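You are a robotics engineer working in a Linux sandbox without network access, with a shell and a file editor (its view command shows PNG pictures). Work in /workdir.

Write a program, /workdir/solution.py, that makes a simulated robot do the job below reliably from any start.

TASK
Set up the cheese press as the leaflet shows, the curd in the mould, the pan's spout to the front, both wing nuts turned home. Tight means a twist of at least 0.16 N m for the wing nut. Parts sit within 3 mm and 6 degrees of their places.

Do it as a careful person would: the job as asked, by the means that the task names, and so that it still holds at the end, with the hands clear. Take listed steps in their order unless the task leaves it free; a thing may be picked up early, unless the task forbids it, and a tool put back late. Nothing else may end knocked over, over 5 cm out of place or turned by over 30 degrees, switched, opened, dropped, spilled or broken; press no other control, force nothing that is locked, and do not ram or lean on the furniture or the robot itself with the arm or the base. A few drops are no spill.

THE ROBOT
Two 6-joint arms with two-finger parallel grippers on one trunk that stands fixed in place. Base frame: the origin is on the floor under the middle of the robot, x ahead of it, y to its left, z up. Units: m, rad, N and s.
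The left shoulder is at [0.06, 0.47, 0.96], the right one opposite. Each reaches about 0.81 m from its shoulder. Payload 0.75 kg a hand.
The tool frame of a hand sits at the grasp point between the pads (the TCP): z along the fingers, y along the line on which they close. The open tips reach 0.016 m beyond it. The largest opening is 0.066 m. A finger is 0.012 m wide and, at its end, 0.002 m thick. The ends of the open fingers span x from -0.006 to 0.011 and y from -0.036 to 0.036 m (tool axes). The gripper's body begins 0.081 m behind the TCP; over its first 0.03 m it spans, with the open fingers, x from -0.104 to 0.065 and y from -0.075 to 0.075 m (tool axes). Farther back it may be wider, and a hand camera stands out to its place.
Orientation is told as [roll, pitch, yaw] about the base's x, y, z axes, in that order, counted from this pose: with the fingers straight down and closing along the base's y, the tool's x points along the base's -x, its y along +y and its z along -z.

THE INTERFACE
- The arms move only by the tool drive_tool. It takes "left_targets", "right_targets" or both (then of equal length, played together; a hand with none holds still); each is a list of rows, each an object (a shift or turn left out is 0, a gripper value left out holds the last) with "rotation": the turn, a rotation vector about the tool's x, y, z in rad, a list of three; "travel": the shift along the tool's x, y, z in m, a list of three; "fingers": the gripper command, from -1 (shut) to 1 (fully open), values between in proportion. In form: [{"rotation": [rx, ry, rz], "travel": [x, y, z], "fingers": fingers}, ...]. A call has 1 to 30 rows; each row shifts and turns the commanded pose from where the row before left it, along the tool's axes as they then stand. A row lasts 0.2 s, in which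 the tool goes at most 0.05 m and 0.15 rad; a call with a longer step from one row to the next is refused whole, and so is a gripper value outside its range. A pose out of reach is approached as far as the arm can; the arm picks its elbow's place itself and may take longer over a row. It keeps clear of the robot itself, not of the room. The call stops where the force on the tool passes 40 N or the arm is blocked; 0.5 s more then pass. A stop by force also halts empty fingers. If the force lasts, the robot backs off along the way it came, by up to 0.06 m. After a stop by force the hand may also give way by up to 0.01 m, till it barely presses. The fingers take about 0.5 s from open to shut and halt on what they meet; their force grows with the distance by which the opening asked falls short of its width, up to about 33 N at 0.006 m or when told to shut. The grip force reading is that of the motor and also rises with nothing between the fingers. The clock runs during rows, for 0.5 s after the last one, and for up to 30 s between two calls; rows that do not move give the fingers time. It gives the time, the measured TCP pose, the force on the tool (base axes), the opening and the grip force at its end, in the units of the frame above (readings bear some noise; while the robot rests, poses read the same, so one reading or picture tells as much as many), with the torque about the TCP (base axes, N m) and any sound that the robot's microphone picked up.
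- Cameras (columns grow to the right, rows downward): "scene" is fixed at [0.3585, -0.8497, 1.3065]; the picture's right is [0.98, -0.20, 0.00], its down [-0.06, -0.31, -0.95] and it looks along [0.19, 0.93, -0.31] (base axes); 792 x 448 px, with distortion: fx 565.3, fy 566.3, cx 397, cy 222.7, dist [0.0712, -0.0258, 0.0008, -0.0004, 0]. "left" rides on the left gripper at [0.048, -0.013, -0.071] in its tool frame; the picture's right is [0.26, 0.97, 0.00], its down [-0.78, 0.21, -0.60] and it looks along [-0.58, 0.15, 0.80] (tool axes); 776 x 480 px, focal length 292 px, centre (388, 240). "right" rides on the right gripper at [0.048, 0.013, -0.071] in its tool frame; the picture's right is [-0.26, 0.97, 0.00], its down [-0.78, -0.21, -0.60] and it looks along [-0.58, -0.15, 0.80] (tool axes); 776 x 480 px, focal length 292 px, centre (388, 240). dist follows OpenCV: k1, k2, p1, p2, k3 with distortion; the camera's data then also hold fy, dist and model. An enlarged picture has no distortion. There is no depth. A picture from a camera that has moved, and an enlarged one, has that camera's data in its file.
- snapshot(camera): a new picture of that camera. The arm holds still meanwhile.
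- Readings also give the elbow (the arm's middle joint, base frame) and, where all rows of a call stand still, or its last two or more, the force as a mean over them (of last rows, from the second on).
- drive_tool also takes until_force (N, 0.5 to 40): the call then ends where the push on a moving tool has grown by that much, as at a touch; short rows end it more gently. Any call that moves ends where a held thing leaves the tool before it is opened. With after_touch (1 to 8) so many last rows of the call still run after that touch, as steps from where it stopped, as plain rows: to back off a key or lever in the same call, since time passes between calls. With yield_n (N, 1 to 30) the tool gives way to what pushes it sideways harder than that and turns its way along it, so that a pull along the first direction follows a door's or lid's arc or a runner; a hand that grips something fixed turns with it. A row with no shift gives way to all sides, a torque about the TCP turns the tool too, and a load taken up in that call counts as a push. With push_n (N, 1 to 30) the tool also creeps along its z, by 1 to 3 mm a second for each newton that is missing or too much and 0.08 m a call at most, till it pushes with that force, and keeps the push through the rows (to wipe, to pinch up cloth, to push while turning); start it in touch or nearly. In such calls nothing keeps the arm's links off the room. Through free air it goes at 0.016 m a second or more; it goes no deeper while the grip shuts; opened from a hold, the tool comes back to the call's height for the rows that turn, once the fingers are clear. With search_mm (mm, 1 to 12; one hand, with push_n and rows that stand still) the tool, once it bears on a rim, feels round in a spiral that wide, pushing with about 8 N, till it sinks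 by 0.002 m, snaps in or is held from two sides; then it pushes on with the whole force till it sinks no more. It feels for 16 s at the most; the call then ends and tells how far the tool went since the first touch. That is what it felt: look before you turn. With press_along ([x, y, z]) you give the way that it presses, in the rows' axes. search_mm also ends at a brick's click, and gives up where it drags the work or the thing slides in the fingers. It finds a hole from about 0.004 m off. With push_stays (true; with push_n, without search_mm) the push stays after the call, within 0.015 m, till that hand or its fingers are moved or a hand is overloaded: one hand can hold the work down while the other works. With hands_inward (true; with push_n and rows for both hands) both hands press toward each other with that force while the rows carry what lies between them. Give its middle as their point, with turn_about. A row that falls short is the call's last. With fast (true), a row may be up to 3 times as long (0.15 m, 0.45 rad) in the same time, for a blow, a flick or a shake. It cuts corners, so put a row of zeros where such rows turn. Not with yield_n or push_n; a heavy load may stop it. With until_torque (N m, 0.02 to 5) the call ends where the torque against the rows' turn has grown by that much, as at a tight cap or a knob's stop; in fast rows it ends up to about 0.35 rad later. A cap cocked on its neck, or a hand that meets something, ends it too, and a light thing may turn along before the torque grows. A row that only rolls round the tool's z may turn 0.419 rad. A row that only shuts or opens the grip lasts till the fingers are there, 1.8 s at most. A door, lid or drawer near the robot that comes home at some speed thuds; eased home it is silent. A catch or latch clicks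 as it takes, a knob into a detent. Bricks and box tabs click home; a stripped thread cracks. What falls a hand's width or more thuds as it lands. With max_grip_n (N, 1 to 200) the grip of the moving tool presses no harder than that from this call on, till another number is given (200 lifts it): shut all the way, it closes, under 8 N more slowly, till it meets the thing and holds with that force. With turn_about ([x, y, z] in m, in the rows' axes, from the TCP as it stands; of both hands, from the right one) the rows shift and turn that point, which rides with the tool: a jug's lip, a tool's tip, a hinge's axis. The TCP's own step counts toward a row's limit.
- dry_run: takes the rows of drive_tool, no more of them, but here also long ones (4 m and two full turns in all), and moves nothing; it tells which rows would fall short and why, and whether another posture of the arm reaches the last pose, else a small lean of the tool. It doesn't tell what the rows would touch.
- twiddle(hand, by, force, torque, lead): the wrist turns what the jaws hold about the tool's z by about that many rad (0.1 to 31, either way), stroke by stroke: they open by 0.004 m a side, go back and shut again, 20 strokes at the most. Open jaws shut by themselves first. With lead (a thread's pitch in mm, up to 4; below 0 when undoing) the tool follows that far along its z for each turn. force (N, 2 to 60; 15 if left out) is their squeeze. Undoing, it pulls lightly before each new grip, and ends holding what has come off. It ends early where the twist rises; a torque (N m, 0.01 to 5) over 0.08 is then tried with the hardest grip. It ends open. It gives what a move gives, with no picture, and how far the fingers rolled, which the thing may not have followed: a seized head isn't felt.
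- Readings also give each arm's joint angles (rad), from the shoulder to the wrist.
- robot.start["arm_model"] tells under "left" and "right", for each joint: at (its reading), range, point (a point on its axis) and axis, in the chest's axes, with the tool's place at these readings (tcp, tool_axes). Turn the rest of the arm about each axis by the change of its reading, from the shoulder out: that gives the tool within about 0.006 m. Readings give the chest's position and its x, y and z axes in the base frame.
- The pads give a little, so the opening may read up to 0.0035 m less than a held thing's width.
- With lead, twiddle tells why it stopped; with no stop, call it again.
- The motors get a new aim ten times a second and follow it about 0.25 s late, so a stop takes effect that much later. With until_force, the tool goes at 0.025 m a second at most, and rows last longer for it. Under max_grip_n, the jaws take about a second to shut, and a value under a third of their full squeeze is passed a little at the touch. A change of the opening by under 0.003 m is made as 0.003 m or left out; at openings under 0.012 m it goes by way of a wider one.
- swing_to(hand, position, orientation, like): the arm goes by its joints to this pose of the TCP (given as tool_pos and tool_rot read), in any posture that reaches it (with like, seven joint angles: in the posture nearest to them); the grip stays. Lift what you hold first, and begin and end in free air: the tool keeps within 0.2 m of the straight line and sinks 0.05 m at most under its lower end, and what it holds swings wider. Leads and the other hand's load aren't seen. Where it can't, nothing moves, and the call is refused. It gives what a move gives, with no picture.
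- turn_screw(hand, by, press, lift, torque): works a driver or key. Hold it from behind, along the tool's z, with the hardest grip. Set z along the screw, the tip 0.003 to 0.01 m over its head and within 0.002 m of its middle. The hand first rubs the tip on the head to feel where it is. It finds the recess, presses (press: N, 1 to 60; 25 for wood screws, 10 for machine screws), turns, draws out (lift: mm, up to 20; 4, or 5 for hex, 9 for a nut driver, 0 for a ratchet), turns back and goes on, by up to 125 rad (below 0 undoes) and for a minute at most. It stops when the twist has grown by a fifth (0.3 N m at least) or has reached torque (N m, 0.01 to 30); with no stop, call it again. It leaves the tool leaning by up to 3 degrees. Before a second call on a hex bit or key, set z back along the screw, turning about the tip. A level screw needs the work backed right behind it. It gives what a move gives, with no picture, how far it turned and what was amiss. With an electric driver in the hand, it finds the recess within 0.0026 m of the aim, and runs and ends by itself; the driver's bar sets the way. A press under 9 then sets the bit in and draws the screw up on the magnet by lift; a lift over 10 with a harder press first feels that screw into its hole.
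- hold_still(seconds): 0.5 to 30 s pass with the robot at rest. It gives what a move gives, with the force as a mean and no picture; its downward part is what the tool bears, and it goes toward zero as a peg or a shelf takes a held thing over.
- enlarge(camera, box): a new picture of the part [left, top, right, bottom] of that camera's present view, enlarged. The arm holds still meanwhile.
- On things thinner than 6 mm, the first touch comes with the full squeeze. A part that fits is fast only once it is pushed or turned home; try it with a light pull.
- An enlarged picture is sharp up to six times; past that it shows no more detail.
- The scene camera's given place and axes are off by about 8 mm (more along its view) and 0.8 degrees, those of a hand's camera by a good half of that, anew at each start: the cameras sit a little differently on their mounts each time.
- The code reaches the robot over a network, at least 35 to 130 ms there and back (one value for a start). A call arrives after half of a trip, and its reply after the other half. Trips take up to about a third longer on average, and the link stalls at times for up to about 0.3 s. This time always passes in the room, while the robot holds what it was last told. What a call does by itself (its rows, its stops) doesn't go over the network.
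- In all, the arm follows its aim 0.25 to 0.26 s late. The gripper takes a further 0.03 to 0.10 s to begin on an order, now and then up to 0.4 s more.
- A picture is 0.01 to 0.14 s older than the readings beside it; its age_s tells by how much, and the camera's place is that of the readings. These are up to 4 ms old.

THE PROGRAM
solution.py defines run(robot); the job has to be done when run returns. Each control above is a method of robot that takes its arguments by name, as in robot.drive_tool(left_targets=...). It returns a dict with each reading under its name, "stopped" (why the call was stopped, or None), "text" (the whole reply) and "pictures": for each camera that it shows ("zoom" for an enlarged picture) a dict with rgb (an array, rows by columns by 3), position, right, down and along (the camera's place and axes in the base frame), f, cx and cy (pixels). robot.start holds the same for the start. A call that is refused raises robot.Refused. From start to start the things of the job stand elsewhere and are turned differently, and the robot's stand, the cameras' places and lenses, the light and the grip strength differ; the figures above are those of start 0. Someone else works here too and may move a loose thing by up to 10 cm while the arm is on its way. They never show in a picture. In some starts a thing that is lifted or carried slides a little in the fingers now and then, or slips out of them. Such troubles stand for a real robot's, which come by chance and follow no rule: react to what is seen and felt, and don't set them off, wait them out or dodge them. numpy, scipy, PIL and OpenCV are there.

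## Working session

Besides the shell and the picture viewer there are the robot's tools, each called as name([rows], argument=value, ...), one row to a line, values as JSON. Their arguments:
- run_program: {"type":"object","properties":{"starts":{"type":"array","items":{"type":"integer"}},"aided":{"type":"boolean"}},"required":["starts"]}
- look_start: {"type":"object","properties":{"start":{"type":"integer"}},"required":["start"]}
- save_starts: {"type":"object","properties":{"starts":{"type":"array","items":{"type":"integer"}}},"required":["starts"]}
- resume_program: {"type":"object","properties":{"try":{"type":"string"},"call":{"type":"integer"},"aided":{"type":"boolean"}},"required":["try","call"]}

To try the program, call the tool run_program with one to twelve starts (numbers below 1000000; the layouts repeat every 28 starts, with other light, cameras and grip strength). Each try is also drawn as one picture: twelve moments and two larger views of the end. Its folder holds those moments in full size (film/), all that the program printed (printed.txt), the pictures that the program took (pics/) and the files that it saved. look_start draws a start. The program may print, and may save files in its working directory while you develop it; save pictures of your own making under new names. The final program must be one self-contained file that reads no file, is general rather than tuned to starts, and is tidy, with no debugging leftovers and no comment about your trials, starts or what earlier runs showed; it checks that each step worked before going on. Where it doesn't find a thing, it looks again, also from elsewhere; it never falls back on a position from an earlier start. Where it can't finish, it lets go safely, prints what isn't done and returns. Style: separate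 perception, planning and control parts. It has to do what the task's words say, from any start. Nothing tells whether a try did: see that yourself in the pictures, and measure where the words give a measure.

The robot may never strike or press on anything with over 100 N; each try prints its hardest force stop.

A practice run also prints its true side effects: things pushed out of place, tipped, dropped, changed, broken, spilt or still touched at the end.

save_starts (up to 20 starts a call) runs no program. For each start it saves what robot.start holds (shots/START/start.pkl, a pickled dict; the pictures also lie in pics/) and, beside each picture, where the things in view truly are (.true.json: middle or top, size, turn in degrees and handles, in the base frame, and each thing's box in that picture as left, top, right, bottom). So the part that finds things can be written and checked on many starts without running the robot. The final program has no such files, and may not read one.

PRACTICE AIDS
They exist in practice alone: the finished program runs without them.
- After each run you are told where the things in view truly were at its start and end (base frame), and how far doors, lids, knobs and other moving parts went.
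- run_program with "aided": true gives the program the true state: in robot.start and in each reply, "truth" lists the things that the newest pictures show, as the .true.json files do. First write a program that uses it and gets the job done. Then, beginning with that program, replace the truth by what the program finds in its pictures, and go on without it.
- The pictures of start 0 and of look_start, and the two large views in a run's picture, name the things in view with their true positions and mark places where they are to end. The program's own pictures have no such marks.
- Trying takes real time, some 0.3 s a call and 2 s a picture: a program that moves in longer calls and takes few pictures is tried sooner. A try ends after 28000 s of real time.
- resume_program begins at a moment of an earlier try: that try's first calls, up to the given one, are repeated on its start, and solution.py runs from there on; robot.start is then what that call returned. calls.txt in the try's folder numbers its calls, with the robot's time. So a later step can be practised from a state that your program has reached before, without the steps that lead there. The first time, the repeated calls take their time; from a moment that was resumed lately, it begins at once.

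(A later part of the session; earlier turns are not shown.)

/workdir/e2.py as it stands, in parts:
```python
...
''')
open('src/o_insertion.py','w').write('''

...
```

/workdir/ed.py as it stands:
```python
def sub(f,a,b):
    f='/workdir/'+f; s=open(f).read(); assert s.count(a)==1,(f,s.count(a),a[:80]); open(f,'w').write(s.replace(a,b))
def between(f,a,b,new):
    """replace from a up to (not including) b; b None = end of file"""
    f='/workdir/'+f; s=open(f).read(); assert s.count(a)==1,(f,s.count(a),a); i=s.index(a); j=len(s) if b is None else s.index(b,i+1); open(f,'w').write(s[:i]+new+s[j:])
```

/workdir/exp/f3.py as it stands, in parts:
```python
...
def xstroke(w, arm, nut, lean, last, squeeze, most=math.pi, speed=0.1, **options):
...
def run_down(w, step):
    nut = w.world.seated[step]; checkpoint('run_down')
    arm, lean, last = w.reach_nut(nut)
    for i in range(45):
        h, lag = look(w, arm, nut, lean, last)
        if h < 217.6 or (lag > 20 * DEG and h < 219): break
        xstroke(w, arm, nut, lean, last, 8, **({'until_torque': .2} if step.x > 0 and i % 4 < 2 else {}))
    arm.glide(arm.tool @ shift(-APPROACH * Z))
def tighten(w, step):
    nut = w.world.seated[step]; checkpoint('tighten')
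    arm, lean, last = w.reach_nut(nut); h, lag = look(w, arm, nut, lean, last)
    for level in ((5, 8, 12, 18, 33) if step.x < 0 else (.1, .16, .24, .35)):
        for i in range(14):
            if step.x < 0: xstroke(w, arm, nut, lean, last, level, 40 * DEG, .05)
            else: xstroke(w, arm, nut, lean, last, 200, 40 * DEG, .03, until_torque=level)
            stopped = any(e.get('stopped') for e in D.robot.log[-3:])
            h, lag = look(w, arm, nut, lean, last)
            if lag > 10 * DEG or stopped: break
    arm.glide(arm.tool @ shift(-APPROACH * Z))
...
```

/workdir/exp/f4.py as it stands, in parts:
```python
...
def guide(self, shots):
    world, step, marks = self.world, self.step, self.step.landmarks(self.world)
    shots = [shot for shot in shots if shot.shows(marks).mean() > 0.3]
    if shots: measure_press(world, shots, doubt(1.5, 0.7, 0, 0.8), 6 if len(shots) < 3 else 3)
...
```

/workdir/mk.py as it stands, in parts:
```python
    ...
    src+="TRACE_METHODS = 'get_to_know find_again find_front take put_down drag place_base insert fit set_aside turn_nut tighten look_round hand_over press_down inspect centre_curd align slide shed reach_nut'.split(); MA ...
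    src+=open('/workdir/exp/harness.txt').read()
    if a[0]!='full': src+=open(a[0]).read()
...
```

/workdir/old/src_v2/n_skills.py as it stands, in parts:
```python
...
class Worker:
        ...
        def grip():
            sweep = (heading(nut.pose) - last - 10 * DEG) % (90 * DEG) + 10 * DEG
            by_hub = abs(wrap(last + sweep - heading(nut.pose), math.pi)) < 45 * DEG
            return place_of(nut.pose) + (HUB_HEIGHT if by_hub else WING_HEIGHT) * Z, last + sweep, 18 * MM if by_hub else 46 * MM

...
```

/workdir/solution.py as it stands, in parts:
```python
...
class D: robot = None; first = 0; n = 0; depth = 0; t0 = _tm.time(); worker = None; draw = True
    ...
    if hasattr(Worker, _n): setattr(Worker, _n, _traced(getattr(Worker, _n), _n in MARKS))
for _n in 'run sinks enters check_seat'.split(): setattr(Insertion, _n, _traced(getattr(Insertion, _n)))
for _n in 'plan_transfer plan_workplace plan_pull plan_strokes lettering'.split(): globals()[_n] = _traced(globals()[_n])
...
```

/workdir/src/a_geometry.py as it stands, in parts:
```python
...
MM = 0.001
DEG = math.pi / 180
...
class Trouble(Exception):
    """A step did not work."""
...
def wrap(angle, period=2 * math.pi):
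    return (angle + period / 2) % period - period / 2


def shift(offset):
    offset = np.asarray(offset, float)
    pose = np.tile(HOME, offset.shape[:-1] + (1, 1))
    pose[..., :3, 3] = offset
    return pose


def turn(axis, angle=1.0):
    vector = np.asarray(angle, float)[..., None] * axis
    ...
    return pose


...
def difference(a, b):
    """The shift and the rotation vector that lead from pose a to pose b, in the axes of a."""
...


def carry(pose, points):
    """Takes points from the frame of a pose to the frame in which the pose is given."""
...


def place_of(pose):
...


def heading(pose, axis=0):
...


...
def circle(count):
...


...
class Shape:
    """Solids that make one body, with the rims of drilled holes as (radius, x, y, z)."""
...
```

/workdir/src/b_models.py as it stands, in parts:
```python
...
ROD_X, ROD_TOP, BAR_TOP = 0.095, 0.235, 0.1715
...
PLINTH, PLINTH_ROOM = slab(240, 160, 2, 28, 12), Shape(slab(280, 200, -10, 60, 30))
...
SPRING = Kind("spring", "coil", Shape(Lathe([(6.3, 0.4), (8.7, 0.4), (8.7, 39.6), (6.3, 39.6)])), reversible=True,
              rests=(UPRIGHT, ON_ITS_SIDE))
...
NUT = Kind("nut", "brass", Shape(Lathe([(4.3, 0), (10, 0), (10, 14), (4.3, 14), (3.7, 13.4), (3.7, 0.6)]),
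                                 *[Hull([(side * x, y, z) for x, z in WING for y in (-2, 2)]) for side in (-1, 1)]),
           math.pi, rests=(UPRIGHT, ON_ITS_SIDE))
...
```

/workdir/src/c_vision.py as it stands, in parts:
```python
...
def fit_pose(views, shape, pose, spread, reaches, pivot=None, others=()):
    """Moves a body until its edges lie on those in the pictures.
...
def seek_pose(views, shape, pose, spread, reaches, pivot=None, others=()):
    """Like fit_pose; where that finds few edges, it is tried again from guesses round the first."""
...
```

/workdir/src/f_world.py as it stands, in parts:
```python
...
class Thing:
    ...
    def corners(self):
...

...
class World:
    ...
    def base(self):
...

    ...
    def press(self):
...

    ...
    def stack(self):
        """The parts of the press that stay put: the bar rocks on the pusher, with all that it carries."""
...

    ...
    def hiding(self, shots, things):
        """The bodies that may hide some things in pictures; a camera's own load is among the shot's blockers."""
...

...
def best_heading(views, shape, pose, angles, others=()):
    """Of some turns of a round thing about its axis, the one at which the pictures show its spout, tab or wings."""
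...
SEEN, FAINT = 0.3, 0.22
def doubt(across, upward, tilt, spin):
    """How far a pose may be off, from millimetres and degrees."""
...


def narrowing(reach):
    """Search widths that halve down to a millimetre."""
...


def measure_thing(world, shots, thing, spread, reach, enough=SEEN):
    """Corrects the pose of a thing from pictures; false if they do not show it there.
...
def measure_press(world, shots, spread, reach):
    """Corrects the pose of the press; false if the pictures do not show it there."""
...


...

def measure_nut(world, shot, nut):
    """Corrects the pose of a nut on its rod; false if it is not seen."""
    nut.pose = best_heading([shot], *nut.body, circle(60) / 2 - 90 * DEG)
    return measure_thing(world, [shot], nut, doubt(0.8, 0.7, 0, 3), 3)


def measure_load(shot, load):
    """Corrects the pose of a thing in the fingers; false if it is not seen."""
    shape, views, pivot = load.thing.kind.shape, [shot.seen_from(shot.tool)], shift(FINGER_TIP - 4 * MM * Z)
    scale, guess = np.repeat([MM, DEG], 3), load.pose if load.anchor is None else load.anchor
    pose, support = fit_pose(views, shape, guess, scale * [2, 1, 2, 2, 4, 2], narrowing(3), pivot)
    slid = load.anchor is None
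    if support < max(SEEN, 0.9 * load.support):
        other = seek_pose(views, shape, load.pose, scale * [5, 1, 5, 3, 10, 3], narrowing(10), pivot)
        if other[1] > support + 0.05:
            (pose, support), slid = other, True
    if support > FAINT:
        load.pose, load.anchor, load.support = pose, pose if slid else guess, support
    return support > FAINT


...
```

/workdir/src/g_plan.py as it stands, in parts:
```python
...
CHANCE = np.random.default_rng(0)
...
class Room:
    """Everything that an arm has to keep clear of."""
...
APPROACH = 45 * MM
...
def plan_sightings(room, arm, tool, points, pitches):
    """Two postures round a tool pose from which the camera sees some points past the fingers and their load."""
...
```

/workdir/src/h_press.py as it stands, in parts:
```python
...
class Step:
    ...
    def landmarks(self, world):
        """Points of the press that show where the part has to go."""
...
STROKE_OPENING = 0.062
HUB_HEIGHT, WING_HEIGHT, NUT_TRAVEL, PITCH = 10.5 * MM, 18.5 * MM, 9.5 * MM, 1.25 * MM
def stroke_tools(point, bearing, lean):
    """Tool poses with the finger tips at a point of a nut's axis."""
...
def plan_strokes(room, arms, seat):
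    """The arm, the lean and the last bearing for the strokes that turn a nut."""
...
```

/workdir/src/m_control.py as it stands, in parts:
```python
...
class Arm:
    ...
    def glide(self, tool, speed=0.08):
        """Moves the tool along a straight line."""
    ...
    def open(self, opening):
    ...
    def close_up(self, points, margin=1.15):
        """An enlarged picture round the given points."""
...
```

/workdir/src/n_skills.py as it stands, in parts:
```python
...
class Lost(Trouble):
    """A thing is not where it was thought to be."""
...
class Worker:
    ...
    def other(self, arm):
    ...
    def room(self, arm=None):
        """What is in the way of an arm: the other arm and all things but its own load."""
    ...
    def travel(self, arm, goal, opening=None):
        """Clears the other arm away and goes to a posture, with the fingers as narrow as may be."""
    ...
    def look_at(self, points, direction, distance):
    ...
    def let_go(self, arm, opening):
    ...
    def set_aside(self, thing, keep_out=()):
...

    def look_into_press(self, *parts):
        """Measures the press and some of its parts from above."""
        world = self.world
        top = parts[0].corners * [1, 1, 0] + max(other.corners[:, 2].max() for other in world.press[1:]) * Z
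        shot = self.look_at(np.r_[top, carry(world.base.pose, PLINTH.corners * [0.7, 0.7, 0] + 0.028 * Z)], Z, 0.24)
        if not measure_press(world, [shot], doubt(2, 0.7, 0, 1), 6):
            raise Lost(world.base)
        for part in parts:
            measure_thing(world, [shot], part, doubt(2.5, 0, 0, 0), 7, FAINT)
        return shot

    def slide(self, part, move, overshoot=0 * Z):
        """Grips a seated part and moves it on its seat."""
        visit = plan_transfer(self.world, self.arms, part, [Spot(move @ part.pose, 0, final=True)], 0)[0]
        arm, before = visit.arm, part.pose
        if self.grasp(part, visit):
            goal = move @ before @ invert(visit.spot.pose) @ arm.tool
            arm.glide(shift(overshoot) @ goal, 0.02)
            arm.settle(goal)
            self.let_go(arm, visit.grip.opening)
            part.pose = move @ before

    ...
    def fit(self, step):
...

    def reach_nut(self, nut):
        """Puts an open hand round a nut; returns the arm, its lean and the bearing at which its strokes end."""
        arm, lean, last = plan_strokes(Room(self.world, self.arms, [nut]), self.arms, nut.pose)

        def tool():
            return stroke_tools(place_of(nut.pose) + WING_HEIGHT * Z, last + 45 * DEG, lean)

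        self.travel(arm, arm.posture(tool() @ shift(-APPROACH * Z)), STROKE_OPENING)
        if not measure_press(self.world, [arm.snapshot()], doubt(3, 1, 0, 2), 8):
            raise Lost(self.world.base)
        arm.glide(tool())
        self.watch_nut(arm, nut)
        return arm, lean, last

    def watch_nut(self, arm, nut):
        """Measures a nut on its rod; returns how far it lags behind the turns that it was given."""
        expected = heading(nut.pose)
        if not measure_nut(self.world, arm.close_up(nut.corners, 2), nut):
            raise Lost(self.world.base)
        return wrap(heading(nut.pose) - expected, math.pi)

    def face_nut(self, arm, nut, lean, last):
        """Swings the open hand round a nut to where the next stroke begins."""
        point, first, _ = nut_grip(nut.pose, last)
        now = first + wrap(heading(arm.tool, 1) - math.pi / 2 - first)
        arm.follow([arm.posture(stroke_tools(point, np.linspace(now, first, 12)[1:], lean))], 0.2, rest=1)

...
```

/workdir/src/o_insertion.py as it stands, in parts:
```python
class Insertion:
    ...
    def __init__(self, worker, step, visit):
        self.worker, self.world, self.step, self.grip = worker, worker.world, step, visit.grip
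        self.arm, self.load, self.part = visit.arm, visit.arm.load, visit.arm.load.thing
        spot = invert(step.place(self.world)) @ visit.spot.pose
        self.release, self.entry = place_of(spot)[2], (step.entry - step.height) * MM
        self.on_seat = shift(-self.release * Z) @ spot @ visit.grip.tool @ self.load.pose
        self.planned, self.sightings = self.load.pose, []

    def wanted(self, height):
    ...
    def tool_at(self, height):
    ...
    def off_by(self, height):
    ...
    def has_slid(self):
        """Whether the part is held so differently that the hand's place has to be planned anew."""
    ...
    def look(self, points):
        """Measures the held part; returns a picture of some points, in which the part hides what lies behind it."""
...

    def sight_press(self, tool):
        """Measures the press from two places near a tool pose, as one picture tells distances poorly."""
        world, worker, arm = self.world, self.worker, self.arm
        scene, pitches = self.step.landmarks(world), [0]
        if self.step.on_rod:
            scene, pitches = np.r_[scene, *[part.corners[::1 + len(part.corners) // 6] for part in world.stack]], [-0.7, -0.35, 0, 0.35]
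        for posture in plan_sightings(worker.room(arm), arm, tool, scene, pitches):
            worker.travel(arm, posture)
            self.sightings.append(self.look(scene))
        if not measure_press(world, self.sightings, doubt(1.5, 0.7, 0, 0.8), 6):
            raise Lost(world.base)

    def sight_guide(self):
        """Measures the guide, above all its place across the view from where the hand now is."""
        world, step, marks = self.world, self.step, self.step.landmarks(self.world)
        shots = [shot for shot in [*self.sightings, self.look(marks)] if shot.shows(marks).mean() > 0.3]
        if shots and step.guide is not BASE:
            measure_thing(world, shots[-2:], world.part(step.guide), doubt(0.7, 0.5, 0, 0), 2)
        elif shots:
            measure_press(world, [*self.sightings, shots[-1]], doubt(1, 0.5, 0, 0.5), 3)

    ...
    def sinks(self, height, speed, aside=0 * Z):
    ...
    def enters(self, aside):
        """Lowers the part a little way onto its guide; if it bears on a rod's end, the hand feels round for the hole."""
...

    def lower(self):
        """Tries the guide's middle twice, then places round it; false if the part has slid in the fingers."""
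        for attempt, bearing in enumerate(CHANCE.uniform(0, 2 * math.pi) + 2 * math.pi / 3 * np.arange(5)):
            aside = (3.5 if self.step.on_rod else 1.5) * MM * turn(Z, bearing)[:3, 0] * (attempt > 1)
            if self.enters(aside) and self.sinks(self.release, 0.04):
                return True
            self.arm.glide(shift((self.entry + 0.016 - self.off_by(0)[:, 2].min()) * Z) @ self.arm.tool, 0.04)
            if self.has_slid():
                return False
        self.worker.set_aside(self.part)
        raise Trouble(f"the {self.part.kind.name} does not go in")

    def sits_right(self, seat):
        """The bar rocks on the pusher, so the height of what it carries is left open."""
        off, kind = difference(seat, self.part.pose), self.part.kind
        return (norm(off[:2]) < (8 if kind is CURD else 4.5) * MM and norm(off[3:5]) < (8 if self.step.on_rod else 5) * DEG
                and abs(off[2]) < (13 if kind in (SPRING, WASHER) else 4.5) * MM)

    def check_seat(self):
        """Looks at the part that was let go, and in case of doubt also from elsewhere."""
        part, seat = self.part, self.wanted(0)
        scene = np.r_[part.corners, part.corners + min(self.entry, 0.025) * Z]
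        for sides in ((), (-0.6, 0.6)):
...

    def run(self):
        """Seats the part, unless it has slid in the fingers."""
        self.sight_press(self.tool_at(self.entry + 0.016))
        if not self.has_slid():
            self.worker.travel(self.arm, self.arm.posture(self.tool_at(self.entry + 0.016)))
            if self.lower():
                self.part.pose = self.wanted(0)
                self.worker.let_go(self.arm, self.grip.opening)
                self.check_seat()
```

```bash
cd /workdir && python3 - <<'EOF'
from ed import *
between('src/o_insertion.py','    def sight_press(','    def sight_guide(','''    def approach(self):
        """Measures the press from two places, as one picture tells distances poorly, and takes the part over its guide."""
        world, worker, arm = self.world, self.worker, self.arm
        scene, pitches, self.sightings = self.step.landmarks(world), [0], []
        if self.step.on_rod:
            scene = np.r_[scene, *[part.corners[::1 + len(part.corners) // 6] for part in world.stack]]
            pitches = np.array([-40, -20, 0, 20]) * DEG
        for posture in plan_sightings(worker.room(arm), arm, self.tool_at(self.above), scene, pitches):
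            worker.travel(arm, posture)
            self.sightings.append(self.look(scene))
        if not measure_press(world, self.sightings, doubt(1.5, 0.7, 0, 0.8), 8):
            raise Lost(world.base)
        if not self.has_slid():
            worker.travel(arm, arm.posture(self.tool_at(self.above)))

''')
sub('src/o_insertion.py','''        self.on_seat = shift''','''        self.above = self.entry + 16 * MM
        self.on_seat = shift''')
between('src/o_insertion.py','    def lower(self):','    def sits_right(','''    def lower(self):
        """Tries the guide's middle twice, then places round it; false if the part has slid in the fingers.

        Feeling round on a rod in vain may drag the press along, so it is then measured anew.
        """
        for attempt, bearing in enumerate(CHANCE.uniform(0, 2 * math.pi) + 2 * math.pi / 3 * np.arange(5)):
            if attempt == 0 or self.step.on_rod:
                self.approach()
            if self.has_slid():
                return False
            aside = (3.5 if self.step.on_rod else 1.5) * MM * turn(Z, bearing)[:3, 0] * (attempt > 1)
            if self.enters(aside) and self.sinks(self.release, 0.04):
                return True
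            self.arm.glide(shift((self.above - self.off_by(0)[:, 2].min()) * Z) @ self.arm.tool, 0.04)
            if self.has_slid():
                return False
            if attempt == 1 and self.part.kind is SPRING:
                break
        self.worker.set_aside(self.part)
        raise Trouble(f"the {self.part.kind.name} does not go in")

''')
between('src/o_insertion.py','    def run(self):',None,'''    def run(self):
        """Seats the part, unless it has slid in the fingers."""
        if self.lower():
            self.part.pose = self.wanted(0)
            self.worker.let_go(self.arm, self.grip.opening)
            self.check_seat()
''')
between('src/n_skills.py','    def look_into_press(','    def slide(','''    def look_into_press(self, *parts):
        """Measures the press and some of its parts from above."""
        world = self.world
        top = (parts or world.stack[-1:])[0].corners * [1, 1, 0] + max(other.corners[:, 2].max() for other in world.press[1:]) * Z
        shot = self.look_at(np.r_[top, carry(world.base.pose, PLINTH.corners * [0.7, 0.7, 0] + 0.028 * Z)], Z, 0.24)
        if not measure_press(world, [shot], doubt(2, 0.7, 0, 1), 8):
            raise Lost(world.base)
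        for part in parts:
            measure_thing(world, [shot], part, doubt(2.5, 0, 0, 0), 7, FAINT)
        return shot

''')
between('src/n_skills.py','    def reach_nut(','    def face_nut(','''    def reach_nut(self, nut):
        """Puts an open hand round a nut; returns the arm, its lean and the bearing at which its strokes end."""
        self.look_into_press()
        rod = carry(self.world.base.pose, np.sign(difference(self.world.base.pose, nut.pose)[0]) * ROD_X * X)
        nut.pose = shift((rod - place_of(nut.pose)) * [1, 1, 0]) @ nut.pose
        arm, lean, last = plan_strokes(Room(self.world, self.arms, [nut]), self.arms, nut.pose)

        def tool():
            return stroke_tools(place_of(nut.pose) + WING_HEIGHT * Z, last + 45 * DEG, lean)

        self.travel(arm, arm.posture(tool() @ shift(-APPROACH * Z)), STROKE_OPENING)
        self.watch_nut(arm, nut)
        arm.glide(tool())
        self.watch_nut(arm, nut)
        return arm, lean, last

    def watch_nut(self, arm, nut):
        """Measures a nut on its rod; returns how far it lags behind the turns that it was given."""
        expected = heading(nut.pose)
        if not measure_nut(self.world, arm.close_up(nut.corners, 1.8), nut):
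            raise Lost(self.world.base)
        return wrap(heading(nut.pose) - expected, math.pi)

''')
between('src/f_world.py','def measure_nut(','def measure_load(','''def measure_nut(world, shot, nut):
    """Corrects the pose of a nut on its rod, first by its hub and then by its wings; false if it is not seen."""
    hub, others = Shape(NUT.shape.solids[0]), world.hiding([shot], [nut])
    pose, support = fit_pose([shot], *nut.body, doubt(1, 0.7, 0, 4), narrowing(3), others=others)
    if support < 0.6:
        guess = seek_pose([shot], hub, nut.pose, doubt(2, 1.5, 0, 0), narrowing(6), others=others)[0]
        fits = [fit_pose([shot], NUT.shape, best_heading([shot], NUT.shape, start, circle(60) / 2 - 90 * DEG),
                         doubt(1.5, 1, 0, 4), narrowing(4), others=others) for start in (nut.pose, guess)]
        pose, support = max([(pose, support), *fits], key=lambda fit: fit[1])
    if support > SEEN:
        nut.pose = pose
    return support > SEEN


''')
s=open('exp/f3.py').read()
s=s.replace("if h < 217.6 or (lag > 20 * DEG and h < 219): break","if lag > 20 * DEG and h < 220: break")
s=s.replace("xstroke(w, arm, nut, lean, last, 8, **({'until_torque': .2} if step.x > 0 and i % 4 < 2 else {}))","xstroke(w, arm, nut, lean, last, 4 if h < 221 else 8, speed=.13)")
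s=s.replace("(5, 8, 12, 18, 33) if step.x < 0 else (.1, .16, .24, .35)","(4, 6, 9, 13, 18, 25, 33) if step.x < 0 else (.1, .16, .24, .35, .5)")
s=s.replace("level, 40 * DEG, .05)","level, 25 * DEG, .05)").replace("200, 40 * DEG, .03,","200, 30 * DEG, .03,")
s=s.replace("if lag > 10 * DEG or stopped: break","if lag > 8 * DEG or stopped: break")
s=s.replace("stopped = any(e.get('stopped') for e in D.robot.log[-3:])","stopped = any(e.get('stopped') for e in D.robot.log[-3:])")
open('exp/f3.py','w').write(s)
sub('exp/harness.txt',"'run sinks enters check_seat'","'run check_seat'")
EOF
grep -n "checkpoint" exp/f3.py | head; python3 mk.py exp/f3.py 0 1 2 3 4 5 6 7 8 9 10 11
```

```text
18:    nut = w.world.seated[step]; checkpoint('run_down')
26:    nut = w.world.seated[step]; checkpoint('tighten')
44:    checkpoint('end')
2799 lines
```

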